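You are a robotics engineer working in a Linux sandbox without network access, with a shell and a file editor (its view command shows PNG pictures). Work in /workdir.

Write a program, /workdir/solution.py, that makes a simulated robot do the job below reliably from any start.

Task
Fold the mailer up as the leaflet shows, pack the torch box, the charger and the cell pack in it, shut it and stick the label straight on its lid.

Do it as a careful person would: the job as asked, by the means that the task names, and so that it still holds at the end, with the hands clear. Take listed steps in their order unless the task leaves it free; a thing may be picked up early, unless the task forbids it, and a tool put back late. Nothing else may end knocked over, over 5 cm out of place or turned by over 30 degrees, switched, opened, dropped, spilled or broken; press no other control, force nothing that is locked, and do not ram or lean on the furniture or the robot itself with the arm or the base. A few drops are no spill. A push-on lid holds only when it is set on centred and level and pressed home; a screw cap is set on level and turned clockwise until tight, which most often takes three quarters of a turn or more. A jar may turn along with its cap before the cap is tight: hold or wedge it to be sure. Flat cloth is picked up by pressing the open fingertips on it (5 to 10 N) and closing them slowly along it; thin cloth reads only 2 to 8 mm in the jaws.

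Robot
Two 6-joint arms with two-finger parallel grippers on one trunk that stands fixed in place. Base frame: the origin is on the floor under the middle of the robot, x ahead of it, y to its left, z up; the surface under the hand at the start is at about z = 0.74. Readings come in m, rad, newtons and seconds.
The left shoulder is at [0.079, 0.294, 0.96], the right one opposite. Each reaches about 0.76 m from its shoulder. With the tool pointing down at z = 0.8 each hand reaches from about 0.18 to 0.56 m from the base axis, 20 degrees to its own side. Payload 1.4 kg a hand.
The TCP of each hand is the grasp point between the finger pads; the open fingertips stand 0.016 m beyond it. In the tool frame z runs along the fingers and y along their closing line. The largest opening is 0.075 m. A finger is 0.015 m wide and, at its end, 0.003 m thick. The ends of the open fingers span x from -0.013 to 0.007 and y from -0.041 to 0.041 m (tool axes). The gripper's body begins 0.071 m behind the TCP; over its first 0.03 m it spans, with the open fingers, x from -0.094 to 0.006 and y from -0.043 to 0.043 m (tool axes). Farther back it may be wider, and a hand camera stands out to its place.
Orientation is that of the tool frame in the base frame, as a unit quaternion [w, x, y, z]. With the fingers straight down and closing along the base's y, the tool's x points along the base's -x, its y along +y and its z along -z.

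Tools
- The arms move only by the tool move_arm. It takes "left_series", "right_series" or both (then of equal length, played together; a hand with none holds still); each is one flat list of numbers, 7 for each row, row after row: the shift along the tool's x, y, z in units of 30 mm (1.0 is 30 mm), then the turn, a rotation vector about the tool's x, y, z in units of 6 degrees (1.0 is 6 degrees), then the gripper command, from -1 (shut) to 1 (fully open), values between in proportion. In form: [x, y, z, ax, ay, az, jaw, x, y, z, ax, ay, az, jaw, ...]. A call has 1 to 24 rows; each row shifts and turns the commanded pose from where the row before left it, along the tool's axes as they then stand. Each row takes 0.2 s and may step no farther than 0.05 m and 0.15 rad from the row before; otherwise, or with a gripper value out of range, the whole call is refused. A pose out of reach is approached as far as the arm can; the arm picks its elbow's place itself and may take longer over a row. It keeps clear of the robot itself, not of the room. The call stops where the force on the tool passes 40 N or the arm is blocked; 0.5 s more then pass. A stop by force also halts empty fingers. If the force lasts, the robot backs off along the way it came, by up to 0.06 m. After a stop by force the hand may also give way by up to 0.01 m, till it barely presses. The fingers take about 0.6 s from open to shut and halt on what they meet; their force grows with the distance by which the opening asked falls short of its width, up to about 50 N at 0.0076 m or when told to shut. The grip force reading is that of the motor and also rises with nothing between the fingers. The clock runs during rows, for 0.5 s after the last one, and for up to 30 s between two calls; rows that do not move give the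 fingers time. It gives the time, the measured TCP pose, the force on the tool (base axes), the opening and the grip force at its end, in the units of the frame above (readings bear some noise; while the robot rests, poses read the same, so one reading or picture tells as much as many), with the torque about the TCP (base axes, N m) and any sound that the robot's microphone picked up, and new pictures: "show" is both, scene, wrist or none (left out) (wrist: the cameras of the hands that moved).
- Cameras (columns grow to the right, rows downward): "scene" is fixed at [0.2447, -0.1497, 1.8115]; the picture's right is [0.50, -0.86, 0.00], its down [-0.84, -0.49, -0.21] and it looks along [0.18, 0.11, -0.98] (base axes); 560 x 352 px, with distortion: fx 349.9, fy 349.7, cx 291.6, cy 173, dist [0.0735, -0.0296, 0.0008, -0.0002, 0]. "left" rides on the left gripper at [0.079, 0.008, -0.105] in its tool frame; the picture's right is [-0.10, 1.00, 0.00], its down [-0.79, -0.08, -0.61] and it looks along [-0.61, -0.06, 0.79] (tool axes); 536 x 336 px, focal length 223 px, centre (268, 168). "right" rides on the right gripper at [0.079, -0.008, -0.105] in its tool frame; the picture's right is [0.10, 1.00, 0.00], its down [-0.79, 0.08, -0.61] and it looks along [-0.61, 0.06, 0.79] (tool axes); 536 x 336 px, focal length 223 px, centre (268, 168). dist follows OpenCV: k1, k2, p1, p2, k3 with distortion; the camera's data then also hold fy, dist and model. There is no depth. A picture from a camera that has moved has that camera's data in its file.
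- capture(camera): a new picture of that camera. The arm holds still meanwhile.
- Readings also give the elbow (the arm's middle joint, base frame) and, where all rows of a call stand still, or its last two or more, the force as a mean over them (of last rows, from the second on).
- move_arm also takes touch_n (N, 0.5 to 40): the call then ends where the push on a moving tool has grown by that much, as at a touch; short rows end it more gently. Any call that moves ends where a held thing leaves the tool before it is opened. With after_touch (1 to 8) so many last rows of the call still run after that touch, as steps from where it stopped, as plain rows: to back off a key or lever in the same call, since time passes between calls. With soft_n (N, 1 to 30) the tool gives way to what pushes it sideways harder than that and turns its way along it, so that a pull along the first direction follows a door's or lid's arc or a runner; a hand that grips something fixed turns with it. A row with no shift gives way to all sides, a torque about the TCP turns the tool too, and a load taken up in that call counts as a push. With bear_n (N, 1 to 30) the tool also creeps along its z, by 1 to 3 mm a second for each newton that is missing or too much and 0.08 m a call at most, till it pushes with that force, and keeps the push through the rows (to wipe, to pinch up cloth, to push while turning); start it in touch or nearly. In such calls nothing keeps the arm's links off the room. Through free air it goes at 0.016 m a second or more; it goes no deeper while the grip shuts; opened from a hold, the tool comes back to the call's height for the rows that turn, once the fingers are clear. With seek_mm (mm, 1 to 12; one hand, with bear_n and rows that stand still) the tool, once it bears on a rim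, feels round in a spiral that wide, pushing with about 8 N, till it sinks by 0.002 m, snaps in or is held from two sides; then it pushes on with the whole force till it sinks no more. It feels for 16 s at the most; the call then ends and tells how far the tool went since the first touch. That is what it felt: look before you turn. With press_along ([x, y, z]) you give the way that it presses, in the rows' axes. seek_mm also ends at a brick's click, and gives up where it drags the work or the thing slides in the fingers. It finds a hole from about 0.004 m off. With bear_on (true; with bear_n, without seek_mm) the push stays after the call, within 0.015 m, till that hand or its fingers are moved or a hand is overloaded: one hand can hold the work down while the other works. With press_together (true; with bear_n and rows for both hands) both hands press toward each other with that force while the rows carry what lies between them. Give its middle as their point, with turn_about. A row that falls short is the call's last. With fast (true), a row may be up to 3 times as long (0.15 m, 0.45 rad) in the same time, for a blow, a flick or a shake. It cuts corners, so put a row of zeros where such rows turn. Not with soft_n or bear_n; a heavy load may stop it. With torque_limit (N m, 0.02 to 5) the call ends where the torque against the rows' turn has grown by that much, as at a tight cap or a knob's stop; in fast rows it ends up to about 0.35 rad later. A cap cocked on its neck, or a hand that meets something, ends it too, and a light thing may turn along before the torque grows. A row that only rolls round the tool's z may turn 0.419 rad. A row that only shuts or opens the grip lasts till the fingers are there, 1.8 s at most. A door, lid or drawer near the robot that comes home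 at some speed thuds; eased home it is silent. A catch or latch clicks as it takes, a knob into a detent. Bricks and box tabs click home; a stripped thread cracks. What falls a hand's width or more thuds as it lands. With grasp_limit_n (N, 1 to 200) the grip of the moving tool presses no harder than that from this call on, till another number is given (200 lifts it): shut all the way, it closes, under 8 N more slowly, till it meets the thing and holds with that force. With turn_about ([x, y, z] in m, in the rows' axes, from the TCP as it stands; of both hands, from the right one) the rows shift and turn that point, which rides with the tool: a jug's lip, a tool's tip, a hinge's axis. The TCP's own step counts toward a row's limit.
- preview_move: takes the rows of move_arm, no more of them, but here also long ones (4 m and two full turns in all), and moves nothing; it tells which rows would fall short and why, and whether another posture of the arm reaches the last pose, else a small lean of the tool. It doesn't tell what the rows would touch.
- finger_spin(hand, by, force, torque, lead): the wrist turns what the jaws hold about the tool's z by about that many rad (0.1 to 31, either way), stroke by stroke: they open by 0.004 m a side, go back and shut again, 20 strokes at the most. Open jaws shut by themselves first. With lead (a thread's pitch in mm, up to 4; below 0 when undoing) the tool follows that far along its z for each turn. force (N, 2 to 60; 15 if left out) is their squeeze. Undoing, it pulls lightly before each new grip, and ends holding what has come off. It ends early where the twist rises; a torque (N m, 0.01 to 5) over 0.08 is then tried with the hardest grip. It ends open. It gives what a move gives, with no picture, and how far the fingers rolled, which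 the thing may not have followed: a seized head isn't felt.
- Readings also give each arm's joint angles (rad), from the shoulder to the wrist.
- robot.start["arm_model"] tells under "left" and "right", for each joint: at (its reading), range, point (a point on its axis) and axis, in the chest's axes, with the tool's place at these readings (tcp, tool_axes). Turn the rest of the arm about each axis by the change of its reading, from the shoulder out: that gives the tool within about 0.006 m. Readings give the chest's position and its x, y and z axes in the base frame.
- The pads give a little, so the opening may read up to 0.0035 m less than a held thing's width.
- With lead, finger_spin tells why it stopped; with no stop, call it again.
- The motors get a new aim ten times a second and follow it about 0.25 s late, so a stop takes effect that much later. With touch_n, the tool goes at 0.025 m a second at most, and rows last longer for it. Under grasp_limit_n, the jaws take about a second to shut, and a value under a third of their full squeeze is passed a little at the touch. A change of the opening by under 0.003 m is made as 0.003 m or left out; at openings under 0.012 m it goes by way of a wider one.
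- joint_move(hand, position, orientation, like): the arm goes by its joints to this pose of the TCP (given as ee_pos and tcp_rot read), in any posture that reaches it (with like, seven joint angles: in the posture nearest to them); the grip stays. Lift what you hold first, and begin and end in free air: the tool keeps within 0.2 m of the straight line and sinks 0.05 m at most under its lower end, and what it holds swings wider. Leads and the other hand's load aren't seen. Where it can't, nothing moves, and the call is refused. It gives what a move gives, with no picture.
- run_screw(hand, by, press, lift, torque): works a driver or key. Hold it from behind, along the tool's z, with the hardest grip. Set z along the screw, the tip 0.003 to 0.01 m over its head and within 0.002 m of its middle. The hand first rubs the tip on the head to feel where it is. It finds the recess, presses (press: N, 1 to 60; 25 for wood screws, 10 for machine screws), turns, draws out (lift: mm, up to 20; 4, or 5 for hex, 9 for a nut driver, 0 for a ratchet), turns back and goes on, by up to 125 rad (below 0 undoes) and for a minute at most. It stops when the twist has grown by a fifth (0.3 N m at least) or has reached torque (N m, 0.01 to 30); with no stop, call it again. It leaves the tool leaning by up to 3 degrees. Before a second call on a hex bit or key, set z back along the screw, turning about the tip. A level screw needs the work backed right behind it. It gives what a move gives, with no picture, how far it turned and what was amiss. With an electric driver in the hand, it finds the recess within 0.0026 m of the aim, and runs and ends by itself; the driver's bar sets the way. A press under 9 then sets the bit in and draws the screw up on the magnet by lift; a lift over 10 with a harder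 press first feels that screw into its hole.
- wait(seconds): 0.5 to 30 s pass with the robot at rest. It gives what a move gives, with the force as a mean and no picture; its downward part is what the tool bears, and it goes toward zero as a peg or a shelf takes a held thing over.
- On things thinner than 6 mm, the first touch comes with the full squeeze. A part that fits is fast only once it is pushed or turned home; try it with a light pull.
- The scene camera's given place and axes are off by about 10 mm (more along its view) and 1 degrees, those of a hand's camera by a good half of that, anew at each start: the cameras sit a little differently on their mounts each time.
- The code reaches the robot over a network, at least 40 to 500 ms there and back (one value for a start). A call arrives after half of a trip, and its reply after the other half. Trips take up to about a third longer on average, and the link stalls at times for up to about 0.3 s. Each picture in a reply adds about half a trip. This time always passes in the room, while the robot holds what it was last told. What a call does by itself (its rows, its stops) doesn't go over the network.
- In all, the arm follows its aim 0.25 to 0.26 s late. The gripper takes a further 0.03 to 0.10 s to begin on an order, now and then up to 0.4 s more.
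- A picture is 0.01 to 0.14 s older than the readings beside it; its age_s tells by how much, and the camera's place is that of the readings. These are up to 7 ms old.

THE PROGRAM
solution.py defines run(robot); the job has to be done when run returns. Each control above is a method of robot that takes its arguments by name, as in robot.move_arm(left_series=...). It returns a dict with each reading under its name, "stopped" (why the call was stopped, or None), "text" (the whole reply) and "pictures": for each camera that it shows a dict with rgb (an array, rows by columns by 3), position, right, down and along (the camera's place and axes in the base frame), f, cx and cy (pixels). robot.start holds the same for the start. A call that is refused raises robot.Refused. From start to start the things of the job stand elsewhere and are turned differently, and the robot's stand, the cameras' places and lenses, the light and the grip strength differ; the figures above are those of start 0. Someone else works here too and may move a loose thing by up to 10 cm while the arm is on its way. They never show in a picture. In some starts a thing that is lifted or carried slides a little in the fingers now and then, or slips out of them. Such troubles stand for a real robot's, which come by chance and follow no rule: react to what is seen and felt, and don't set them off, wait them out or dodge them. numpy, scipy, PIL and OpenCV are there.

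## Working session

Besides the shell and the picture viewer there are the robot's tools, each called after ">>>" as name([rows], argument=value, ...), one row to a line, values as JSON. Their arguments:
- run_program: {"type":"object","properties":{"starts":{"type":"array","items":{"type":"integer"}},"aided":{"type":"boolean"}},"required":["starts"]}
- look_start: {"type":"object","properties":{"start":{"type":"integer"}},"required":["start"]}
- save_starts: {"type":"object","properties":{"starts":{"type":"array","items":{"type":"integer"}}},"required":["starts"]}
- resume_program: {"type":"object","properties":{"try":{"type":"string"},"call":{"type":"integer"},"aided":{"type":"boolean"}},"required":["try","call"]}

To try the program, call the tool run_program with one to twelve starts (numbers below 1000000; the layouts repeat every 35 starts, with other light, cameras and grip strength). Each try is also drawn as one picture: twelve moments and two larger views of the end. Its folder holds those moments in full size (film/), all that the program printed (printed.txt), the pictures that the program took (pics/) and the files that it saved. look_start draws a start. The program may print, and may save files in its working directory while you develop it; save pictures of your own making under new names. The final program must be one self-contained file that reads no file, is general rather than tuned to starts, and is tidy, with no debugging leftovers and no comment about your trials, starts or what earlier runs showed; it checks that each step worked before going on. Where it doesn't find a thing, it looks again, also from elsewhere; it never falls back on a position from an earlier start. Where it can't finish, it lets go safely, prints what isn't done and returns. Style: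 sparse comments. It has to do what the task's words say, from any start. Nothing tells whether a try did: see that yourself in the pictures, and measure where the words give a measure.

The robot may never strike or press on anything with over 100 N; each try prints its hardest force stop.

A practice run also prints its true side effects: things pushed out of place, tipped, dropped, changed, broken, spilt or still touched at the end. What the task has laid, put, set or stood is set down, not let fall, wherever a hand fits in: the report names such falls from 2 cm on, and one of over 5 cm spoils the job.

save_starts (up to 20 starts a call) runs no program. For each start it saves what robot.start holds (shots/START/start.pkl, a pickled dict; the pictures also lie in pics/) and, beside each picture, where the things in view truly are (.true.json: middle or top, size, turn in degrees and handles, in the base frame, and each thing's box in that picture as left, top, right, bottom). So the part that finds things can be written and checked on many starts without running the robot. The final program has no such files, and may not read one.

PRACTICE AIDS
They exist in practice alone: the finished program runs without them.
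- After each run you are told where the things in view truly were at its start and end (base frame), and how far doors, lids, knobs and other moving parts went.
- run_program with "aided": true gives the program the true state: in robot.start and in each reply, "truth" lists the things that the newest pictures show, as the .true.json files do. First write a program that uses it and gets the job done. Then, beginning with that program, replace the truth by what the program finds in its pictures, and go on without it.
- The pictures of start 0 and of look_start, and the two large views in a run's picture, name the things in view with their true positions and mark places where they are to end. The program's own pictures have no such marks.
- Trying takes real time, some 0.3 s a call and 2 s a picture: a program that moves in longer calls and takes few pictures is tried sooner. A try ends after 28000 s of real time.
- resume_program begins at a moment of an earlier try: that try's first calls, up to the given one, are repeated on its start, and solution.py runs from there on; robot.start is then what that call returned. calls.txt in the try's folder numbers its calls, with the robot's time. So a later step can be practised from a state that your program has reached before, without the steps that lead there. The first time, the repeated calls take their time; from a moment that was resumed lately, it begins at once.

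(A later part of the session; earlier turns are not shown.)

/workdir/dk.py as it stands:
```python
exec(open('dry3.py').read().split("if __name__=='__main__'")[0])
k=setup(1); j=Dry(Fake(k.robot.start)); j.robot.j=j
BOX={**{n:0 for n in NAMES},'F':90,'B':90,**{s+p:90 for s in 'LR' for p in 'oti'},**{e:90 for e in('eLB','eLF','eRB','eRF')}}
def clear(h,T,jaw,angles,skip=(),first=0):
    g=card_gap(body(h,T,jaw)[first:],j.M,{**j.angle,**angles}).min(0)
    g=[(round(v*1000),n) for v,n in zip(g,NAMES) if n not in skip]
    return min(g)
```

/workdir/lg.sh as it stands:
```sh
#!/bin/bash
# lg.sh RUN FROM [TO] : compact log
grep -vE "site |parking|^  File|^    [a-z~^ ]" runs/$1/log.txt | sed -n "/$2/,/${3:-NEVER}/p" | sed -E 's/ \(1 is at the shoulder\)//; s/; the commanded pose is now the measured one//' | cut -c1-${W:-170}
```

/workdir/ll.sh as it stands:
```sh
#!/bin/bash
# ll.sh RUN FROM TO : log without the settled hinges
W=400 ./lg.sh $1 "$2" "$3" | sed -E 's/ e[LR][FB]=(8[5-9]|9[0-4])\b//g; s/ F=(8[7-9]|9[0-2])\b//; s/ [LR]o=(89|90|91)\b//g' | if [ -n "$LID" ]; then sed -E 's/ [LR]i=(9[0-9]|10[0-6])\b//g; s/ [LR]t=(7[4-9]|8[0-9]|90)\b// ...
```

```bash
cd /workdir && cat job.py
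```

```text
# The hand's lean along a back ear's way round its hinge, with the back wall at 55 and at 90 degrees.
EAR_ANGLES = (-18, 25, 70, 105, 140, 180)
EAR_TURNS = vec([(62, 14, -59), (30, 42, -59), (33, 51, -35), (28, 48, -9), (26, 45, 11), (26, 42, 30)],
                [(84, 14, -59), (48, 39, -50), (62, 52, -39), (43, 55, 2), (21, 42, 23), (11, 16, 44)])

# Rolling a side flap: the hand's swing and lean, its opening, the outer fingertip (mm), and its push inward and down (N).
ROLL = [(62, 40, 70, -135, 16, 36, 0, 0), (62, 40, 70, -100, 16, 38, 4, 0), (45, 43, 62, -100, 17, 38, 4, 4), (25, 47, 55, -100, 19, 35, 4, 6),
        (10, 50, 48, -100, 22, 28, 3, 8), (0, 50, 38, -100, 24, 22, 2, 9), (0, 50, 27, -100, 24, 21, 1, 7)]
ON_EARS = 0.55 * TIP + 0.45 * PALM
PROPPED = 19


class Job(Sites):
    def until(self, what, done, step, tries=3):
        for _ in range(tries):
            if done():
                return
            step()
        if not done():
            raise Stuck('could not ' + what)

    def land(self, hand, u, v, turn, finger=0):
        self.go(hand, self.at(hand, u, v, 16, turn, finger), step=0.02)
        self.go(hand, self.at(hand, u, v, -8, turn, finger), step=0.005, rest=1)
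        return self.tip(hand, finger)[2]

    def pin(self, hand, u, v, turn, force=20):
        """Presses the blank on the table with a fingertip; true if it bears."""
        self.land(hand, u, v, turn)
        self.go(hand, self.pushing(hand, self.pose(hand), -EZ * force), step=0.012, tries=0)
        self.say('pin', hand)  #d
        if spread(self.cmd[hand], self.pose(hand)) < 0.015:
            self.unpin(hand)
            return False
        return True

    def unpin(self, hand, rise=0.04):
        self.go(hand, [raised(self.pose(hand), 0.003), raised(self.pose(hand), rise)], step=0.02)

    def on_panel(self, name, u, v, z=1.5, **angles):
        """Where a point of the flat blank now is (mm)."""
        return apply(fold({**self.angle, **angles})[name], vec(u, v, z) / 1000) * 1000

    def lift_ear(self):
        """Drags the left back ear up by its edge."""
        turn, finger, v = (90, 15, -12), 35, 85
        at = lambda u, z: self.at(L, u, v, z, turn, finger)
        z = self.land(L, -165, v, turn, finger)
        self.go(L, [at(-165, z - 3), at(-121, z - 3)], step=0.008)
        self.go(L, [at(-117, z + 20), at(-105, z + 45)])
        self.go(L, at(-175, z + 45), step=0.02)
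        self.look(['scene', L], 3, eLB=(15, 10), B=(0, 2))
        self.say('ear', L, z)  #d

    def raise_back(self):
        """Turns the back wall up a little by its ear, and presses the ear flat again."""
        pin = (-25, 25, (90, 22, -15))
        self.travel_both((self.at(L, -165, 85, 50, (90, 15, -12), 35), 0.07), (self.at(R, *pin[:2], 50, pin[2]), 0))
        if not (self.unmoved() and self.pin(R, *pin)):
            return
        self.until('lift an ear', lambda: self.angle['eLB'] > 12, self.lift_ear, 4)
        turn, finger, v = (90, -8, -42), 20, 92
        self.go(L, (self.at(L, -190, v, 40, turn, finger), 0.04))
        z = self.land(L, -172, v, turn, finger)
        self.go(L, [self.at(L, u, v, z + 1, turn, finger) for u in (-165, -116)], step=0.008)
        G = self.at(L, -104, v, z + 12, turn)
        self.go(L, (G, 0), step=0.004, rest=3, grasp_limit_n=30)
        self.say('grip', L, z)  #d
        swing = lambda a: self.M @ fold({'B': a})['B'] @ inv(self.M) @ G
        self.go(L, [swing(a) for a in (15, 30, 45, 60, 45, 25)], step=0.008, turn=0.08)
        self.go(L, [(swing(25), 0.02), swing(25), swing(25) @ frame(-EZ * 0.07)], step=0.015)
        self.say('swung')  #d
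        press = lambda v, z: self.at(L, -138, v, z, (90, 5, -20))
        self.go(L, [(press(74, 65), 0), press(74, 35)])
        self.go(L, press(77, 4), step=0.008, rest=1)
        self.say('flat', L)  #d
        self.go(L, [press(76, 40), press(85, 80)])
        self.unpin(R)
        self.look(B=(16, 8), eLB=(5, 8))
        self.say('raised')  #d

    def behind_lid(self, a, force=0, out=0):
        """A finger behind the lid, on its way round the back wall's hinge."""
        s, c, r = np.sin(rad(a)), np.cos(rad(a)), np.interp(a, [50, 100], [135, 112])
        turn = (90, np.interp(a, [0, 60], [20, 0]), np.interp(a, [25, 60], [-55, -70]))
        return self.at(L, np.interp(a, [0, 60], [-80, -58]) - out, 61.5 + r * c, r * s + 3, turn, 0, (0, -force * s, force * c))

    def leave_lid(self, *angles):
        exits = [T for T in (self.behind_lid(angles[-1], out=out) for out in (125, 100, 70, 40)) if self.reach(L, T) > 0.004]
        self.go(L, [self.behind_lid(a) for a in angles] + exits[:1], step=0.025)

    def fold_back(self):
        """Gets a finger under the lid and lays the back wall well over."""
        turn, first = (0, -7, 36), max(1, self.angle['B'] - 30)
        v = next((v for v in (-42, -36, -30) if self.reach(R, forcing(R, self.at(R, -50, v, 0, turn), -EZ * 20, TIP)) > 0.004), -24)
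        self.travel_both((raised(self.behind_lid(first, out=110), 0.04), 0), (self.at(R, -50, v, 50, turn), 0))
        if not (self.unmoved() and self.pin(R, -50, v, turn)):
            return
        self.go(L, [self.behind_lid(first + 6, out=95), self.behind_lid(first, out=80), self.behind_lid(first)], step=0.01)
        self.say('in', L)  #d
        self.go(L, [self.behind_lid(a, a / 40 * (a > 50)) for a in (10, 20, 30, 45, 60, 75, 90, 105, 120, 135) if a > first], step=0.02, rest=1)
        self.say(135, L)  #d
        self.leave_lid(120, 100, 80, 60, 45)
        self.unpin(R)
        self.look(shift=10, B=(65, 10), lid=(5, 6), tuck=(0, 4), eLB=(5, 6), eRB=(0, 3), wL=(5, 6))
        self.say('back')  #d

    def tip_over(self):
        """Lays the mailer on its back."""
        B = self.angle['B']

        def lid(a, before=5, u=-20):
            s, c = np.sin(rad(a)), np.cos(rad(a))
            return self.at(L, u, 61.5 + 140 * c - before * s, 140 * s + before * c, (90, 42, 0))
        self.stand_off(R)
        self.travel(L, lid(B, 70, -40), 0)
        self.go(L, lid(B, 20))
        self.go(L, [lid(a) for a in (B - 15, B - 30, 20)], step=0.012)
        self.go(L, [self.at(L, -30, 160, 190, (90, 42, 0)), self.at(L, -220, 100, 230, (70, 30, 0))], step=0.04)
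        self.look(shift=10, floor=(B - 6, 8), B=(B - 6, 8), lid=(0, 4))
        self.say('over')  #d

    def on_front(self, hand, bend=90, tilt=0, back=0):
        return self.at(hand, *self.on_panel('F', -62, -95.5, floor=tilt, F=bend), (0, 27, 90 - tilt - bend)) @ frame(-EZ * back)

    def fold_front(self):
        """Takes the front wall of the mailer that lies on its back, and brings it down upright."""
        self.until('tip the mailer over', lambda: self.angle['floor'] > 30, self.tip_over)
        t, F, B = (self.angle[k] for k in ('floor', 'F', 'B'))
        self.stand_off(L)
        self.travel(R, self.on_front(R, F, t, 0.07), 0.075)
        self.go(R, self.on_front(R, F, t), step=0.025)
        self.go(R, (self.on_front(R, F, t), 0), rest=4, grasp_limit_n=30)
        self.say('grip', R)  #d
        if not self.holds(R, 0.003, 0.002):
            self.go(R, [(self.on_front(R, F, t), 0.075)] * 3 + [self.on_front(R, F, t, 0.07)])
            self.look(shift=15, floor=(t, 15), B=(B, 8))
            return
        way, start = [], self.M
        for s in (0.2, 0.4, 0.6, 0.8, 1):
            self.M = blend(start, self.sites['left ears'], s * s)
            way.append(self.on_front(R, F + s * (90 - F), t * (1 - s) ** 1.7))
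        way += [self.on_front(R, a) for a in (100, 110, 120, 128) if self.reach(R, self.on_front(R, a)) > 0.004]
        self.go(R, way, step=0.02, rest=1)
        self.say('over', len(way), R)  #d
        self.go(R, [*way[:4:-1], self.on_front(R, 80), self.on_front(R)], step=0.02)
        self.settle(R, self.on_front(R))
        self.say('down', R)  #d
        self.holder, self.grip = R, inv(self.M) @ self.on_front(R)
        self.follow()
        self.look(shift=8, F=(90, 3), B=(B, 8), floor=(0, 2))
        self.take_hold(R)

    def hold_front(self, hand):
        """Takes the upright front wall, over from the other hand if that holds it."""
        self.travel(hand, self.on_front(hand, back=0.07), 0.04)
        if not (self.holder or self.unmoved()):
            return
        self.go(hand, self.on_front(hand), step=0.02)
        self.settle(hand, self.on_front(hand), 1)
        self.go(hand, (self.cmd[hand], 0), rest=4, grasp_limit_n=30)
        self.say('taken', hand)  #d
        if not self.holds(hand, 0.003, 0.002):
            self.let_go(hand, 0.04, 0.07)
            self.look()
            return
        if self.holder:
            self.let_go(self.holder, 0.03, 0.07)
        self.take_hold(hand)

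    def take_hold(self, hand):
        self.holder, self.grip = hand, inv(self.M) @ self.pose(hand)

    def follow(self):
        """The held mailer is where the hand has got to."""
        T = self.M @ self.grip
        D = self.pose(self.holder) @ inv(T)
        self.M = frame((apply(D, T[:3, 3]) - T[:3, 3]) * [1, 1, 0]) @ about(T[:3, 3], EZ * rotvec(D[:3, :3])[2]) @ self.M

    def carry(self, stage):
        """Slides the held mailer to a stage's site."""
        goal, hand = self.sites[stage], self.holder
        for near in (0.012, 0.025):
            if spread(self.M, goal) > near:
                if spread(self.M, goal) > 0.04:
                    self.stand_off(OTHER[hand])
                self.go(hand, [raised(blend(self.M, goal, s) @ self.grip, 0.002) for s in (0.25, 0.5, 0.75, 1)], step=0.02)
                self.settle(hand, goal @ self.grip)
                self.follow()
                self.look(shift=12)
                self.say('carried', goal, hand)  #d
                self.take_hold(hand)

    def hold_side(self, hand, v=-8, z=25, lean=32):
        at = lambda z: self.at(hand, -95, v, z, (90, lean, 0))
        self.travel(hand, at(95), 0.034)
        if self.holder or self.unmoved():
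            self.go(hand, at(z), step=0.02)
            self.go(hand, (at(z), 0), rest=6, grasp_limit_n=30)
            self.say('hold', hand)  #d
            if self.holds(hand, 0.0095, 0.004):
                self.take_hold(hand)
            else:
                self.let_go(hand, 0.034)
                self.look()

    def steady(self, hand, *grip):
        """Makes this hand the one that holds the box, by its side wall."""
        before = self.holder
        self.until('take hold of a side wall', lambda: self.holder == hand, lambda: self.hold_side(hand, *grip))
        if before == OTHER[hand]:
            self.let_go(before, 0.03)

    def bracing(self, level, force):
        """The holder's command against a push on the box (N, in the mailer's frame)."""
        return self.pushing(self.holder, level, -self.M[:3, :3] @ force)

    def let_go(self, hand, jaw=0.04, back=0):
        T = self.pose(hand)
        self.go(hand, [T, (T, jaw), T, T, T @ frame(-EZ * back) if back else raised(T, 0.075)], step=0.025)
        if self.holder == hand:
            self.holder = None

    def round_ear(self, hand, wall, psi, rho=None):
        """A finger on an ear that stands at the angle psi."""
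        v, rho = (np.interp(psi, [30, 110], [87, 80]), rho or 42) if wall == 'B' else (-91.5, rho or 38)
        turn = (0, 32, np.interp(psi, [0, 90], [10, 0]))
        if wall == 'B':
            turns = EAR_TURNS[0] + (EAR_TURNS[1] - EAR_TURNS[0]) * np.clip((self.angle['B'] - 55) / 35, 0, 1)
            turn = [np.interp(psi, EAR_ANGLES, column) for column in turns.T]
        u, v, z = self.on_panel(wall, -95 - rho * np.cos(rad(psi)), v, 1.5 + rho * np.sin(rad(psi)))
        return self.at(hand, u, v + max(0, 15 - z), max(z, 15), turn)

    def fold_ear(self, hand, wall):
        name = f'e{hand[0].upper()}{wall}'
        way = lambda *a: self.round_ear(hand, wall, *a)
        first = max(self.angle[name] - 22, -18) if wall == 'B' else self.angle[name] - 30
        if wall == 'B':
            self.travel(hand, raised(way(first + 8, 100), 0.02), 0)
            self.go(hand, [way(first + 6, 85), way(first)], step=0.01)
            self.say('behind', hand)  #d
        else:
            self.travel(hand, raised(way(first), 0.06), 0)
        arc = np.linspace(first, 184 if wall == 'B' else 190, 11)
        for part in (arc[:5], arc[5:]):
            if self.stopped or spread(self.pose(hand), self.cmd[hand]) > 0.028:
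                self.say('blocked', hand)  #d
                self.go(hand, [self.pose(hand), self.pose(hand) @ frame(-EZ * 0.08)], step=0.02)
                self.follow()
                self.look(shift=10, B=(self.angle['B'], 10), **{name: (self.angle[name], 15)})
                return
            self.go(hand, [way(a) for a in part], step=0.012)
            self.say('arc', spread(self.pose(hand), self.cmd[hand]), hand)  #d
        self.go(hand, [way(160), way(130), way(130) @ frame(-EZ * 0.08) if wall == 'B' else raised(way(130), 0.06)], step=0.02)
        self.follow()
        self.look(['scene', hand], 3, B=(self.angle['B'] - 4, 8), **{name: (88, 12)})
        self.say('off')  #d

    def fold_ears(self, hand):
        for wall in 'BF':
            self.until('fold in an ear', lambda: self.angle[f'e{hand[0].upper()}{wall}'] > 72, lambda: self.fold_ear(hand, wall))

    def hold_ears(self):
        """The right hand sets the back wall upright by its ear, which brings its palm down on the front ear."""
        def swing(a, lean):
            return self.M @ fold({'B': a - 96})['B'] @ inv(self.M) @ self.at(R, -95, 30, 12, (90, 53 + lean, 0))
        self.until('fold in an ear', lambda: self.angle['eRF'] > 82, lambda: self.fold_ear(R, 'F'))
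        B = self.angle['B']
        lean = next((a for a in (0, 10, 20) if all(self.reach(R, swing(B, a) @ frame(-EZ * d)) > 0.004 for d in (0, 0.07))), 30)
        self.travel(R, swing(B, lean) @ frame(-EZ * 0.07), 0.036)
        self.go(R, swing(B, lean), step=0.015)
        self.settle(R, swing(B, lean), 1)
        self.go(R, (self.cmd[R], 0), rest=4, grasp_limit_n=40)
        self.say('ear held', lean, R, self.hinge_z())  #d
        if self.holds(R, 0.003, 0.002):
            way = [self.pushing(R, swing(B + s * (96 - 1.5 * lean - B), lean), -EZ * 3 * s) for s in (0.25, 0.5, 0.75, 1)]
            self.go(R, way, step=0.008, turn=0.07)
            self.say('swung', R, self.hinge_z())  #d
            if not lean:
                self.go(R, self.pushing(R, swing(96, 0), -EZ * 14, ON_EARS), step=0.012, rest=2)
                self.follow()
                self.look(shift=4, B=(88, 8), F=(90, 3))
                self.say('palm', R, self.hinge_z())  #d
                if self.angle['B'] > 82:
                    self.let_go(L, 0.04, 0.07)
                    self.take_hold(R)
                    return
        self.let_go(R, 0.036, 0.075)
        self.follow()
        self.look(B=(58, 12), eRF=(86, 8))

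    def ease_wing(self, hand):
        """Pushes a wing back, out of the side flap's way."""
        def at(angle):
            a = rad(angle)
            return self.at(hand, *self.on_panel('lid', -87 - 41 * np.cos(max(a, 0)), 195, 41 * np.sin(a) + 6), (90, 55, 0))
        name = 'w' + hand[0].upper()
        first = min(self.angle[name], 70) + 35
        self.travel(hand, frame(-self.M[:3, 1] * 0.02) @ at(first), 0)
        self.go(hand, [at(a) for a in np.linspace(first, -48, 5)] + [at(40)], step=0.012)
        self.angle.update({name: 0, 'lid': self.angle['lid'] - 6})
        self.say('eased', hand)  #d

    def under_flap(self, hand, a, r=100, jaw=0):
        turn = (90, np.interp(a, [15, 65], [25, 40]), -60)
        return self.at(hand, -101 - r * np.cos(rad(a)), 16, 2 + r * np.sin(rad(a)), turn, -jaw / 2), jaw / 1000

    def raise_flap(self, hand):
        """The holder tilts the mailer, so that a finger gets under the side flap; the jaws then open beneath it."""
        n, level, under = hand[0].upper(), self.cmd[self.holder], lambda *a: self.under_flap(hand, *a)
        tilted = about(apply(self.M, EX * 0.099 * SIDE[hand]), self.M[:3, 1] * rad(8) * SIDE[hand]) @ level
        first = np.clip(self.angle[n + 'o'] - 12, 0, 50)
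        self.travel(hand, *under(12 + first, 165))
        self.move(**{hand: under(3.5 + first, 160), self.holder: tilted}, step=0.015, rest=1)
        self.say('tilted', hand)  #d
        self.go(hand, under(6 + first, 105), step=0.015)
        self.say('in', hand)  #d
        self.move(**{hand: [under(20 + 0.6 * first), under(35 + 0.3 * first)], self.holder: level}, step=0.015)
        self.go(hand, [under(50), under(65)] + [under(65, 100, jaw) for jaw in (14, 28, 42, 56, 70)], step=0.015)
        self.follow()
        self.look(['scene', hand], 3, **{n + 'o': (58, 12), n + 't': (10, 8), n + 'i': (8, 8)})
        self.say('up', hand)  #d

    def bear(self, force):
        """The right hand bears on the ears, with a grip that lets them turn."""
        self.go(R, self.pushing(R, self.pose(R), -EZ * force, ON_EARS), step=0.012, rest=3, grasp_limit_n=14)
        return apply(self.pose(R), ON_EARS)[2]

    def ease_walls(self):
        """Lets the front and back walls lean out a little: the side wall's top only just fits between them."""
        low = self.bear(14)
        self.say('borne', R)  #d
        for force in (3, 1, 0, -1):
            high = self.bear(force)
            self.say('ease', high - low, R)  #d
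            if high > low + 0.0022:
                break

    def roll_side(self, hand):
        """One finger stands behind the outer wall, the other rolls the rest of the flap over it and down; true if it went down."""
        n, holder, heavier = hand[0].upper(), self.holder, 0
        if hand == L or self.angle['w' + n] > 7:
            self.ease_wing(hand)
        self.raise_flap(hand)
        if self.angle[n + 'o'] < 35:
            return False
        if hand == L:
            self.ease_walls()
        level = self.cmd[holder]
        for k, (side, lean, jaw, u, v, z, inward, down) in enumerate(ROLL):
            for _ in range(3):
                way = self.at(hand, u, v, z, (90, lean, -side), jaw / 2, (inward, 0, -down - heavier)), jaw / 1000
                self.insist(**{hand: way, holder: self.bracing(level, EX * SIDE[hand] * inward)}, step=0.012)
                self.say(side, jaw, heavier, hand)  #d
                got = self.tip(hand, jaw / 2)
                heavier = np.clip(heavier + 0.2 * (got[2] - z), -4, 9) if down else 0
                if got[2] < z + 8 or not down:
                    break
            caught = k == 1 and self.tip(hand)[0] < -104
            if caught:
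                break
        self.go(holder, level, step=0.012)
        rolled = not caught and got[2] < z + 16
        if not rolled:
            self.go(holder, (level, 0), grasp_limit_n=40)
            self.go(hand, [self.pose(hand), self.under_flap(hand, 75, 120, 70), self.under_flap(hand, 60, 170, 70)], step=0.015)
        self.follow()
        if not rolled:
            self.look(**{n + 'o': (55, 20), n + 't': (15, 20), n + 'i': (10, 20), 'w' + n: (20, 15)})
            self.say('not rolled', caught)  #d
        return rolled

    def lock(self, hand):
        """Pinches the rolled wall and presses its tabs home with the palm."""
        at = lambda z, force=0, point=PALM: self.at(hand, -95, 24, z, (90, 50, 0), 0, (0, 0, -force), point)
        n, clicks = hand[0].upper(), self.clicks
        for _ in range(5):
            for squeeze in (25, 35, 48, 48, 48):
                self.insist(**{hand: (at(21), 0)}, step=0.008, rest=6, grasp_limit_n=squeeze)
                self.say('pinch', squeeze, hand)  #d
                if self.width(hand) < 0.0108:
                    break
            if self.width(hand) < 0.004:
                break
            for force in (8, 16, 22, 27) if self.width(hand) < 0.013 else ():
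                self.go(hand, (at(14, force), 0), step=0.01, rest=5, grasp_limit_n=10)
                self.say('palm', force, hand)  #d
                if self.clicks > clicks + 1 or self.stopped:
                    break
                if hand == L and force == 16:
                    self.bear(12)
            if self.clicks > clicks:
                break
            if hand == L:
                self.ease_walls()
            self.go(hand, [at(20), (at(20), 0.032), at(20), at(18, 12, TIP)], step=0.012, rest=2)
            self.say('again', hand)  #d
        self.go(hand, [at(20), (at(20), 0.034), at(20), raised(at(20), 0.07)], step=0.02)
        if hand == L and self.clicks == clicks:
            self.go(R, (self.cmd[R], 0), grasp_limit_n=40)
        self.follow()
        self.look(B=(88, 5), F=(89, 3), **{n + 'o': (90, 8), n + 't': (82, 8), n + 'i': (98, 12), f'e{n}F': (90, 2), f'e{n}B': (90, 2)})
        self.say('locked', self.clicks - clicks)  #d

    def lock_side(self, hand):
        n = hand[0].upper()

        def step():
            if self.roll_side(hand):
                self.lock(hand)
        self.until('lock a side wall', lambda: self.angle[n + 't'] + self.angle[n + 'i'] > 165, step, 4)

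    def back_step(self):
        if self.angle['B'] > 10:
            self.fold_back()
        elif spread(self.M, self.sites['flat']) < 0.018:
            self.raise_back()
        else:
            self.slide(self.sites['flat'])

    def erect(self):
        self.until('fold up the back wall', lambda: self.angle['B'] > 50, self.back_step, 14)
        self.mark('back')  #d
        self.until('fold up the front wall', lambda: self.holder == R, self.fold_front)
        self.mark('front')  #d
        self.fold_ears(L)
        self.until('take over the front wall', lambda: self.holder == L, lambda: self.hold_front(L))
        self.carry('right ears')
        self.fold_ears(R)
        self.mark('ears')  #d
        self.carry('left side')
        self.until('set the back wall upright', lambda: self.holder == R, self.hold_ears, 5)
        self.mark('upright')  #d
        self.lock_side(L)
        self.mark('left')  #d
        self.steady(L)
        self.carry('right side')
        self.lock_side(R)
        self.mark('right')  #d
```

```bash
cd /workdir && ls old old/v7 old/v8 && grep -n "def take_lid" -A42 old/v7/job2.py | head -90; grep -n "def vee" -B6 -A3 old/v7/job2.py; grep -n "def shut_lid" -A50 old/v7/job2.py; ls runs | tail -32
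```

```text
old:
card.py
e1.py
e10.py
e11.py
e12.py
e13.py
e14.py
e2.py
e3.py
e4.py
e5.py
e6.py
e7.py
e8.py
e9.py
fitc.py
fitk.py
job.py
job_089.py
job_096.py
kin0.py
lib.py
v1
v2
v3
v4
v5
v6
v7
v8

old/v7:
card.py
devh.py
eyes.py
hands.py
job.py
job2.py
lib.py
m6.py
see.py
sites.py
world.py

old/v8:
card.py
devh.py
eyes.py
hands.py
job.py
job2.py
lib.py
see.py
sites.py
world.py
127:    def take_lid(self, lid):
128-        """The front finger folds the tuck flap over, until flap and lid lie between the fingers."""
129-        def crease(lid, tuck, force, behind, r=40, tilt=22):
130-            jaw = (r * np.sin(rad(tuck)) + behind + 3) / np.cos(rad(tilt))
131-            return self.astride(lid, jaw * np.sin(rad(tilt)) - r * np.cos(rad(tuck)), jaw, behind, tilt, along=force)
132-        self.back_up()
133-        tuck = self.angle['tuck']
134-        first, jaw = crease(self.angle['B'] + self.angle['lid'] - 90, max(tuck - 25, 5), 0, 18)
135-        self.travel(L, raised(first, 0.06), jaw)
136-        self.go(L, [first, crease(lid - 4, tuck - 4, 0, 15)], step=0.015)
137-        for way in ([(45, 2.5, 13), (60, 4, 12)], [(75, 4.5, 10), (90, 4.5, 8)], [(105, 4.5, 6, 42), (118, 4, 4, 44)]):
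138-            if way[-1][0] > tuck + 5:
139-                self.go(L, [crease(lid, *a) for a in way if a[0] > tuck + 5], step=0.006)
140-                self.say(way[-1][0], L)  #d
141-        self.insist(left=self.vee(lid, 2), step=0.003, rest=2)
142-        self.say('vee', L)  #d
143-
144-    def leave_vee(self, lid):
145-        self.insist(left=[self.vee(lid, 0), self.astride(lid - 6, 30, 70, 10, 22), self.astride(lid - 10, -70, 70, 15, 22)], step=0.015)
146-        self.look(shift=10, lid=(lid - 12, 8), tuck=(68, 15), **{w: (self.angle[w], 6) for w in ('wL', 'wR')})
147-        self.say('left')  #d
148-
149-    def crease_tuck(self):
150-        """Creases the tuck flap while the half-folded wings prop the lid on the side walls."""
151-        self.take_lid(25)
152-        self.leave_vee(25)
153-
154-    def shut_lid(self):
155-        """Holds lid and tuck flap between the fingers, and brings them down into the box."""
156-        self.take_lid(14)
157-        self.look(lid=(14, 6), tuck=(130, 15))
158-        if self.angle['tuck'] < 110:
159-            return self.leave_vee(14)
160-        for way in ([(20, 3), (28, 4), (40, 4)], [(54, 4), (68, 5)]):
161-            self.insist(left=[self.vee(*a) for a in way], step=0.01)
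162-            self.say('lowered', way[-1][0], L)  #d
163-        for jaw, tilt in ((49, 38), (53, 50), (60, 60), (72, 66)):
164-            self.insist(left=self.astride(71, 48, jaw, 0, tilt, 6), step=0.006)
165-        self.say('tilted', L)  #d
166-        self.press_lid()
167-
168-    def press_lid(self, force=16):
169-        self.go(L, [self.astride(90, 48, 72, 0, 85, f) for f in (6, force)], step=0.008, rest=3)
118-
119-    def astride(self, lid, depth, jaw, behind=0, tilt=0, force=0, along=0):
120-        """The left hand over the lid's edge; its rear finger lies `depth` mm down the lid."""
121-        p = self.on_panel('lid', 5, 244 - depth, -behind, B=90, lid=lid)
122-        return self.at(L, *p, (0, 57, lid - tilt), max(jaw, 6) / 2, (0, along * 0.3, -force - along)), jaw / 1000
123-
124:    def vee(self, lid, force):
125-        return self.astride(lid, 46, 42, 0, 23, force)
126-
127-    def take_lid(self, lid):
154:    def shut_lid(self):
155-        """Holds lid and tuck flap between the fingers, and brings them down into the box."""
156-        self.take_lid(14)
157-        self.look(lid=(14, 6), tuck=(130, 15))
158-        if self.angle['tuck'] < 110:
159-            return self.leave_vee(14)
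160-        for way in ([(20, 3), (28, 4), (40, 4)], [(54, 4), (68, 5)]):
161-            self.insist(left=[self.vee(*a) for a in way], step=0.01)
162-            self.say('lowered', way[-1][0], L)  #d
163-        for jaw, tilt in ((49, 38), (53, 50), (60, 60), (72, 66)):
164-            self.insist(left=self.astride(71, 48, jaw, 0, tilt, 6), step=0.006)
165-        self.say('tilted', L)  #d
166-        self.press_lid()
167-
168-    def press_lid(self, force=16):
169-        self.go(L, [self.astride(90, 48, 72, 0, 85, f) for f in (6, force)], step=0.008, rest=3)
170-        self.say('pressed', L)  #d
171-        self.go(L, [self.astride(90, 48, 72, 10, 85), self.astride(90, 48, 72, 70, 85)], step=0.015)
172-        self.look(lid=(88, 8), tuck=(92, 3), wL=(90, 2), wR=(90, 2))
173-        self.say('shut')  #d
174-
175-    def lid_step(self):
176-        wings, tuck = min(self.angle['wL'], self.angle['wR']), self.angle['tuck']
177-        if self.angle['lid'] > 60:
178-            self.travel(L, *self.astride(self.angle['lid'], 48, 72, 30, self.angle['lid'] - 5))
179-            self.press_lid(22)
180-        elif self.astray():
181-            self.back_off()
182-            self.fetch()
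183-        elif wings < 35 and tuck < 20:
184-            self.bend_wings()
185-        elif tuck < 22:
186-            self.bend_tuck()
187-        elif tuck < 56:
188-            self.crease_tuck()
189-        elif wings < 80:
190-            self.back_off()
191-            self.pinch_wings()
192-        else:
193-            self.shut_lid()
194-
195-    def label_grip(self, P, style, bend, pitch, jaw=0, back=0):
196-        """The pose whose lower finger lies under a near corner of a label at P, turned up by `bend`."""
197-        corner, lean = style
198-        b, p, turn = rad(bend), rad(pitch), ori(90 - 90 * corner, lean, corner * (90 - pitch))
199-        tip = vec(30 * corner, -16 - 31.7 * np.cos(b), 31.7 * np.sin(b)) + (13 - back) * vec(0, np.cos(p), -np.sin(p))
200-        return P @ frame((tip + jaw / 2 * vec(0, np.sin(p), np.cos(p))) / 1000 - turn @ TIP, turn), jaw / 1000
201-
202-    def label_place(self, style):
203-        return self.M @ frame([0.015 if style[0] < 0 else 0, 0.002, 0.0645])
204-
103_start12
103_start17
103_start21
103_start4
103_start7
103_start8
103_start9
104_start1
104_start10
104_start11
104_start12
104_start17
104_start2
104_start21
104_start31
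104_start4
104_start7
104_start8
104_start9
105_start10
105_start11
105_start12
105_start17
105_start2
105_start21
105_start30
105_start31
105_start4
105_start6
105_start7
105_start9
106_start10
```

```bash
cd /workdir && LID=1 C=150 ./ll.sh 106_start10 "#3" NEVER | tail -70; cat lidp.py | head -60
```

```text
   look #363 q0.87/256 dM 0 -0 0.3
#365 hold l tip -95 -28 40 F -1 -0 0 w9.0 | wL=-2 (417 11 -91)
   look #370 q0.75/193 dM 0 0 -0.0
#372 grip r tip 121 60 146 F -0 1 1 w2.3 | wL=-2 (417 11 -91)
#374 bent r tip 107 37 148 F -1 3 1 w2.3 | lid=-2 wL=-2 wR=55 (417 11 -91)
   look #378 q0.69/170 dM -0 -0 -0.3 wR-5
#378 wing | wL=-2 wR=48 (417 11 -91)
#381 70 r tip 97 50 135 F 1 3 -1 w47.1 | wR=80 (417 11 -91)
#382 115 r tip 64 40 137 F 2 1 -0 w48.3 | wR=118 (417 11 -91)
#383 135 r tip 57 47 138 F 1 -2 0 w33.8 | wR=134 (418 11 -90)
#384 175 r tip 55 59 138 F 1 -2 1 w6.9 | wL=-2 wR=172 (417 11 -91)
   look #388 q0.77/206 dM -1 -0 0.1
#388 wing | wL=-2 wR=95 (417 11 -91)
#392 hold r tip 95 -28 40 F -0 0 0 w9.0 | = (417 12 -91)
   look #399 q0.73/239 dM -0 -2 0.4
#401 grip l tip -125 64 147 F -0 -1 1 w2.1 | wL=-2 wR=95 (417 11 -91)
#403 bent l tip -107 35 148 F -2 -4 0 w2.1 | lid=-2 wL=55 wR=95 (417 11 -91)
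   look #407 q0.75/208 dM -1 -2 0.0
#407 wing | wL=48 wR=95 (417 11 -91)
#409 70 l tip -99 54 136 F -1 1 -0 w48.1 | wL=76 wR=95 (416 12 -91)
#410 115 l tip -64 43 137 F -2 2 0 w48.3 | wL=119 wR=95 (417 12 -91)
#411 135 l tip -57 48 138 F -3 -1 0 w36.3 | wL=132 wR=95 (418 12 -92)
#412 175 l tip -56 62 139 F -1 -3 1 w6.2 | wL=172 wR=95 (418 12 -91)
   look #416 q0.83/207 dM 0 -2 -0.5
#416 wing | wL=95 wR=95 (418 11 -91)
   look #421 q0.80/187 dM 1 -2 -0.3
#423 grip l tip -11 65 212 F -1 -1 0 w2.3 | wL=95 wR=95 (417 11 -91)
#424 turned 5 l tip -13 103 172 F -0 -3 4 w2.3 | B=84 lid=-23 tuck=112 wL=95 wR=95 (420 9 -92)
   look #429 q0.81/185 dM 1 -2 0.2 tuck-4
#429 tuck | tuck=57 wL=95 wR=95 (419 9 -92)
== tuck #429 t=778 real=1823 cpu=11
#432 landed l tip 4 19 190 F -0 1 2 w61.4 | tuck=63 wL=95 wR=95 (419 9 -92)
#433 93 l tip 10 38 180 F -1 -1 7 w64.4 | lid=-4 tuck=57 wL=94 wR=95 (419 9 -92)
#434 111 l tip 14 47 179 F -0 -3 9 w54.7 | lid=-6 tuck=57 wL=94 wR=95 (419 9 -92)
   look #438 q0.45/72 dM 0 -1 -0.8 lid+11 tuck+62
   OVERRIDE lid tuck M
#438 vee 0.01878 0.03907 l tip 21 45 184 F 0 -0 9 w49.9 | lid=-5 tuck=54 wL=94 wR=95 (419 9 -92)
   look #442 q0.68/147 dM -0 -1 0.1 lid+7 tuck-5 wL-5
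#444 landed l tip 4 18 190 F 1 2 2 w58.9 | tuck=66 wL=94 wR=95 (418 9 -91)
#445 93 l tip 10 38 179 F -1 -3 7 w66.9 | lid=-6 tuck=57 wL=94 wR=95 (418 9 -91)
#446 111 l tip 16 46 179 F 0 -2 7 w54.3 | = (418 9 -91)
   look #450 q0.57/92 dM -0 -0 -0.9 B-4 lid+11 tuck+61 wL-5
   OVERRIDE lid tuck M
#450 vee 0.01869 0.03911 l tip 21 46 184 F -1 -1 10 w50.1 | lid=-5 tuck=54 wL=94 wR=95 (418 9 -91)
   look #454 q0.75/166 dM 1 -4 -0.3 B-4 lid+8 tuck-4 wL-5
Traceback (most recent call last):
<run_path>.Stuck: could not shut the lid

# records the poses of some steps, and tells which ones bind
exec(open('dk.py').read())
def spec(h,T):
    p=apply(T,TIP)*1000; Q=T[:3,:3]
    if h==R: p=FLIP_U@p; Q=FLIP_U@Q@FLIP_Y
    a,s,l=Rot.from_matrix(Q@DOWN).as_euler('ZXY',degrees=True)
    return '(%.0f, %.0f, %.0f, (%.0f, %.0f, %.0f))'%(*p,a,-l,s)
REC=[]
def trace(work,M,angle):
    j.M=M; j.angle=dict(angle); play=Rig.play
    def spy(s,paths,*a,**k):
        names=[f.name for f in traceback.extract_stack() if f.filename in('job','hands.py','sites.py','world.py')]
        free='travel' in names
        for h,p in paths.items():
            for T,jaw in (p[-1:] if free else p):
                if spread(T,aside(h))>.01: REC.append(([n for n in names if n not in('<lambda>','until','go','move','insist','travel','lid_step','sweep','steady')][0],h,inv(s.M)@T,jaw))
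        if len(paths)==2 or 1:
            n=len(next(iter(paths.values())))
            for i in range(n):
                B=[]
                for h in HANDS:
                    T,jaw=paths[h][i] if h in paths else (s.cmd[h],s.jaw[h]); B.append(body(h,T,jaw))
                key=[n for n in names if n not in('<lambda>','until','go','move','insist','lid_step','sweep','steady')][0]
                GAP[key]=min(GAP.get(key,9),gap(*B))
        return play(s,paths,*a,**k)
    Rig.play=spy
    try: work()
    finally: Rig.play=play
GAP={}
def binding(xs,ys,yaws):
    cnt=collections.Counter(); rec=REC[::2]
    for yaw in yaws:
        print('yaw',yaw)
        for x in xs:
            row=[]
            for y in ys:
                M=flat(x,y,rad(yaw)); r=[j.reach(h,M@T) for _,h,T,_ in rec]; k=int(np.argmin(r)); row.append('%4.0f'%(r[k]*1000))
                if r[k]<.02: cnt[(rec[k][0],rec[k][1][0],spec(*rec[k][1:3]))]+=1
            print('%.2f'%x,*row)
    for k,v in cnt.most_common(14): print(v,k)
if __name__=='__main__':
    for h in HANDS: j.stand_off(h)
    j.things={'leaflet':flat(1,0,0)}; M=flat(.41,.02,rad(-90)); j.sites={'packing':M}; j.backed=False
    trace(lambda:j.until('x',lambda:j.angle['lid']>84,j.lid_step,14),M,BOX)
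    print({k:round(v*1000) for k,v in GAP.items()},len(REC))
    binding((.37,.39,.41,.43,.45),(-.06,-.02,.02,.06,.1,.14,.18),(-100,-90,-80))
```

```bash
cd /workdir && grep -l "vee" runs/*/log.txt; for r in $(grep -l "lowered" runs/*/log.txt | tail -5 | cut -d/ -f2); do echo "--- $r"; LID=1 C=150 ./ll.sh $r "packed" NEVER | grep -E "vee|lowered|tilted|pressed|shut|^#[0-9]+ (60|90|118|93|111|landed|backed) " | tail -14; done
```

```text
runs/103_start1/log.txt
runs/103_start9/log.txt
runs/104_start1/log.txt
runs/104_start11/log.txt
runs/104_start17/log.txt
runs/104_start7/log.txt
runs/104_start8/log.txt
runs/105_start10/log.txt
runs/105_start11/log.txt
runs/105_start12/log.txt
runs/105_start17/log.txt
runs/105_start2/log.txt
runs/105_start21/log.txt
runs/105_start6/log.txt
runs/105_start7/log.txt
runs/106_start10/log.txt
--- 104_start1
#442 60 l tip 4 4 171 F 1 2 4 w53.5 | lid=14 tuck=90 wL=98 wR=47 (405 58 -88)
#443 90 l tip 4 17 157 F 1 -0 1 w54.8 | lid=8 tuck=110 wL=98 wR=47 (405 57 -88)
#444 118 l tip 3 21 150 F -3 -3 9 w52.8 | lid=5 tuck=116 wL=98 wR=47 (402 57 -87)
#445 vee l tip 7 22 150 F -2 -1 8 w52.6 | = (403 56 -87)
#503 90 l tip 0 20 157 F 1 3 2 w55.7 | lid=9 tuck=106 wL=103 wR=93 (416 48 -83)
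#504 118 l tip 4 20 153 F 1 1 -0 w47.7 | lid=9 tuck=115 wL=103 wR=93 (414 45 -84)
#506 vee l tip 7 20 153 F -2 -1 6 w41.4 | lid=12 tuck=115 wL=103 wR=93 (415 43 -83)
#510 lowered 40 l tip 6 -18 111 F 0 -1 4 w41.1 | lid=51 tuck=114 wL=103 wR=93 (420 39 -84)
#511 lowered 68 l tip 7 -31 76 F -4 -5 12 w40.3 | lid=73 tuck=111 wL=102 wR=93 (426 39 -85)
#515 tilted l tip -10 -58 63 F 0 1 3 w72.2 | lid=91 tuck=89 wL=102 wR=92 (422 43 -85)
#516 pressed l tip 2 -54 57 F -1 -1 17 w72.4 | lid=91 tuck=88 wL=102 wR=92 (422 43 -85)
#520 shut | lid=91 tuck=89 wR=92 
#522 shut | = 
== shut #522 t=1041 real=2205 cpu=69
--- 104_start8
#387 60 l tip 1 1 174 F 0 1 3 w53.3 | lid=14 tuck=85 wL=46 wR=46 (407 13 -81)
#388 90 l tip 1 5 156 F -0 -0 5 w56.4 | lid=14 tuck=104 wL=46 wR=46 (407 13 -81)
#389 118 l tip 2 12 140 F -0 0 4 w49.6 | lid=14 tuck=125 wL=45 wR=46 (407 14 -81)
#390 vee l tip 4 15 139 F -2 -1 4 w40.3 | lid=12 tuck=135 wL=45 wR=46 (404 13 -81)
#445 90 l tip -11 15 151 F -0 -1 4 w53.9 | lid=11 tuck=113 wL=93 wR=90 (439 -27 -89)
#446 118 l tip -10 19 141 F -2 -2 7 w47.4 | lid=11 tuck=127 wL=93 wR=90 (438 -27 -89)
#447 vee l tip -8 23 143 F -3 -2 7 w41.5 | lid=9 tuck=131 wL=93 wR=90 (437 -28 -89)
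#451 lowered 40 l tip -4 -12 108 F -0 -2 5 w41.8 | lid=47 tuck=127 wL=93 wR=90 (440 -35 -91)
#452 lowered 68 l tip -4 -31 75 F -6 -4 12 w40.9 | lid=72 tuck=121 wL=93 wR=90 (441 -35 -90)
#456 tilted l tip -9 -44 68 F -1 -0 4 w71.9 | lid=80 tuck=98 wL=93 wR=90 (419 -30 -88)
#457 pressed l tip -7 -48 55 F -3 0 20 w71.6 | F=85 lid=92 tuck=89 wL=93 wR=90 (419 -32 -88)
#461 shut | lid=86 tuck=93 wR=90 
#463 shut | = 
== shut #463 t=758 real=1512 cpu=59
```

```bash
cd /workdir && grep -n "def take_lid" -A22 old/v8/job2.py; for s in 10 11 12 2 21 6; do echo "--- $s"; LID=1 C=150 ./ll.sh 105_start$s "== tuck" NEVER | grep -E "^#[0-9]+ " | head -6; LID=1 C=150 ./ll.sh 105_start$s "packed" NEVER | grep -E "^#[0-9]+ tuck" | head -1; done
```

```text
137:    def take_lid(self):
138-        """The front finger folds the tuck flap over, until flap and lid lie between the fingers."""
139-        def crease(share, tuck, force, behind, r=39):
140-            tilt = np.interp(tuck, [40, 85, 110], [8, 22, 26])
141-            jaw = (r * np.sin(rad(tuck)) + behind + 3) / np.cos(rad(tilt))
142-            depth = jaw * np.sin(rad(tilt)) - r * np.cos(rad(tuck))
143-            return self.astride(lid + share * (10 - lid), depth, jaw, behind, tilt, along=force)
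144-        lid, tuck = self.angle['B'] + self.angle['lid'] - 90, min(self.angle['tuck'], 75)
145-        first, jaw = crease(0, tuck - 25, 0, 18)
146-        self.travel(L, raised(first, 0.03), jaw)
147-        self.go(L, [first, crease(0, tuck + 2, 1, 16)], step=0.012)
148-        self.say('landed', L)  #d
149-        for way in ([(0.4, 80, 3.5, 12), (0.7, 92, 4.5, 8)], [(1, 102, 4.5, 6, 42), (1, 110, 4, 4, 44)]):
150-            self.go(L, [crease(*a) for a in way], step=0.006)
151-            self.say(way[-1][1], L)  #d
152-        self.insist(left=self.vee(10, 3), step=0.003, rest=2)
153-        self.follow()
154-        self.look(lid=(10, 6), tuck=(116, 12))
155-        self.say('vee', L)  #d
156-
157-    def shut_lid(self):
158-        """Holds lid and tuck flap between the fingers, and brings them down into the box."""
159-        self.take_lid()
--- 10
#427 tuck | tuck=57 wL=94 wR=95 (419 10 -92)
--- 11
#502 tuck | tuck=56 wL=94 wR=94 (432 23 -89)
--- 12
#446 tuck | lid=-3 tuck=55 wL=94 wR=95 (425 -3 -92)
--- 2
#496 tuck | tuck=56 wL=94 wR=94 (424 46 -88)
--- 21
#634 tuck | tuck=56 wL=94 wR=94 (431 0 -87)
--- 6
#610 tuck | lid=-4 tuck=56 wL=94 wR=94 (404 -38 -83)
```

```bash
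cd /workdir && for s in 10 11 12 2 21 6; do echo "--- $s"; LID=1 C=150 ./ll.sh 105_start$s "packed" NEVER | grep -E "^#[0-9]+ (landed|92|110|vee) " | head -8; done
```

```text
--- 10
#430 landed l tip 6 68 198 F -1 -5 -1 w52.2 | lid=-2 tuck=58 wL=94 wR=95 (419 10 -92)
#431 92 l tip 3 50 173 F 0 6 8 w54.5 | lid=16 tuck=61 wL=94 wR=95 (419 10 -92)
#432 110 l tip 8 44 171 F -0 -3 7 w54.5 | lid=16 tuck=75 wL=94 wR=95 (419 10 -92)
#436 vee l tip 9 41 171 F -0 1 8 w50.4 | lid=16 tuck=75 wL=94 wR=95 (419 10 -92)
#443 landed l tip 6 45 196 F 1 -1 0 w55.4 | lid=7 tuck=58 wL=94 wR=95 (419 11 -92)
#444 92 l tip 5 41 174 F -0 -2 4 w55.4 | lid=16 tuck=71 wL=94 wR=95 (419 11 -92)
#445 110 l tip 8 37 171 F -1 -1 8 w52.7 | lid=16 tuck=76 wL=94 wR=95 (419 11 -92)
#449 vee l tip 10 35 170 F -1 2 8 w49.9 | lid=16 tuck=77 wL=94 wR=95 (419 11 -92)
--- 11
#505 landed l tip 7 61 197 F -0 -2 0 w53.2 | tuck=58 wL=94 wR=94 (432 23 -89)
#506 92 l tip 6 52 174 F 1 4 8 w54.3 | lid=16 tuck=56 wL=94 wR=94 (432 23 -89)
#507 110 l tip 9 52 175 F -1 -1 7 w54.3 | = (432 23 -89)
#511 vee l tip 13 51 174 F 0 2 8 w50.0 | lid=16 tuck=56 wL=94 wR=94 (431 23 -89)
#518 landed l tip 6 40 198 F -1 -4 0 w52.9 | lid=8 tuck=58 wL=94 wR=94 (429 25 -88)
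#519 92 l tip 6 39 176 F 0 1 5 w54.0 | lid=16 tuck=75 wL=94 wR=94 (429 25 -88)
#520 110 l tip 8 37 174 F -2 -4 8 w54.3 | = (429 25 -88)
#524 vee l tip 8 35 173 F -2 0 8 w50.2 | lid=16 tuck=77 wL=94 wR=94 (429 25 -88)
--- 12
#449 landed l tip 5 58 202 F 0 3 1 w52.4 | tuck=58 wL=94 wR=95 (425 -3 -92)
#450 92 l tip 3 47 172 F 2 6 6 w54.3 | lid=20 tuck=55 wL=94 wR=95 (425 -3 -92)
#451 110 l tip 7 47 172 F 1 2 7 w54.1 | = (425 -3 -92)
#455 vee l tip 8 52 160 F 2 3 5 w49.9 | lid=20 tuck=55 wL=94 wR=95 (425 -3 -92)
#462 landed l tip 6 34 198 F 0 -1 1 w52.8 | lid=12 tuck=57 wL=94 wR=95 (419 2 -89)
#463 92 l tip 8 37 175 F -1 -4 5 w53.9 | lid=19 tuck=65 wL=94 wR=95 (419 2 -89)
#464 110 l tip 11 36 173 F -1 -1 7 w53.9 | lid=19 tuck=68 wL=94 wR=95 (419 2 -89)
#468 vee l tip 15 33 172 F -0 -0 7 w49.9 | = (419 2 -89)
--- 2
#499 landed l tip 6 64 201 F 0 6 3 w52.2 | tuck=58 wL=94 wR=94 (424 46 -88)
#500 92 l tip 2 52 163 F 0 3 3 w54.4 | lid=19 tuck=56 wL=94 wR=94 (424 46 -88)
#501 110 l tip 3 53 159 F -0 -0 3 w54.1 | = (424 46 -88)
#505 vee l tip 4 52 156 F -2 2 5 w49.9 | lid=19 tuck=56 wL=94 wR=94 (424 46 -88)
#512 landed l tip 4 36 199 F -0 -2 -1 w52.8 | lid=9 tuck=57 wL=94 wR=94 (419 49 -87)
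#513 92 l tip 6 36 176 F -0 0 5 w54.1 | lid=19 tuck=69 wL=94 wR=94 (419 49 -87)
#514 110 l tip 8 34 174 F -2 -1 8 w54.1 | = (419 49 -87)
#518 vee l tip 11 32 173 F -1 -1 8 w50.2 | lid=19 tuck=69 wL=94 wR=94 (419 49 -87)
--- 21
#637 landed l tip 6 66 201 F 1 4 1 w53.3 | tuck=58 wL=94 wR=94 (431 0 -87)
#638 92 l tip -1 51 157 F -0 4 3 w54.2 | lid=22 tuck=56 wL=94 wR=94 (431 1 -87)
#639 110 l tip -0 53 153 F -1 0 3 w54.0 | = (431 0 -87)
#643 vee l tip 1 52 151 F -2 2 4 w49.8 | lid=22 tuck=56 wL=94 wR=94 (431 0 -87)
#650 landed l tip 7 34 197 F -0 -0 2 w53.9 | lid=13 tuck=56 wL=94 wR=94 (428 2 -85)
#651 92 l tip 5 40 173 F -1 -1 6 w53.9 | lid=22 tuck=61 wL=94 wR=94 (428 2 -85)
#652 110 l tip 10 42 171 F -1 -2 6 w53.9 | = (428 2 -85)
#656 vee l tip 10 46 160 F 1 0 3 w49.8 | lid=22 tuck=56 wL=94 wR=94 (428 2 -85)
--- 6
#613 landed l tip 8 64 202 F -1 -3 1 w53.3 | lid=-2 tuck=59 wL=94 wR=94 (404 -38 -83)
#614 92 l tip 1 53 158 F 1 3 2 w54.2 | lid=21 tuck=56 wL=94 wR=94 (404 -38 -83)
#615 110 l tip 1 51 153 F -1 2 3 w54.2 | lid=22 tuck=56 wL=94 wR=94 (404 -38 -83)
#619 vee l tip 3 51 150 F -2 3 4 w50.0 | lid=22 tuck=56 wL=94 wR=94 (404 -38 -83)
#626 landed l tip 5 30 194 F -1 -4 0 w54.1 | lid=14 tuck=58 wL=94 wR=94 (401 -37 -82)
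#627 92 l tip 5 36 173 F 0 -1 5 w54.2 | lid=22 tuck=60 wL=94 wR=94 (401 -37 -82)
#628 110 l tip 9 39 170 F -2 -3 8 w54.2 | = (401 -37 -82)
#632 vee l tip 13 37 170 F 0 1 7 w50.3 | lid=22 tuck=60 wL=94 wR=94 (401 -37 -82)
```

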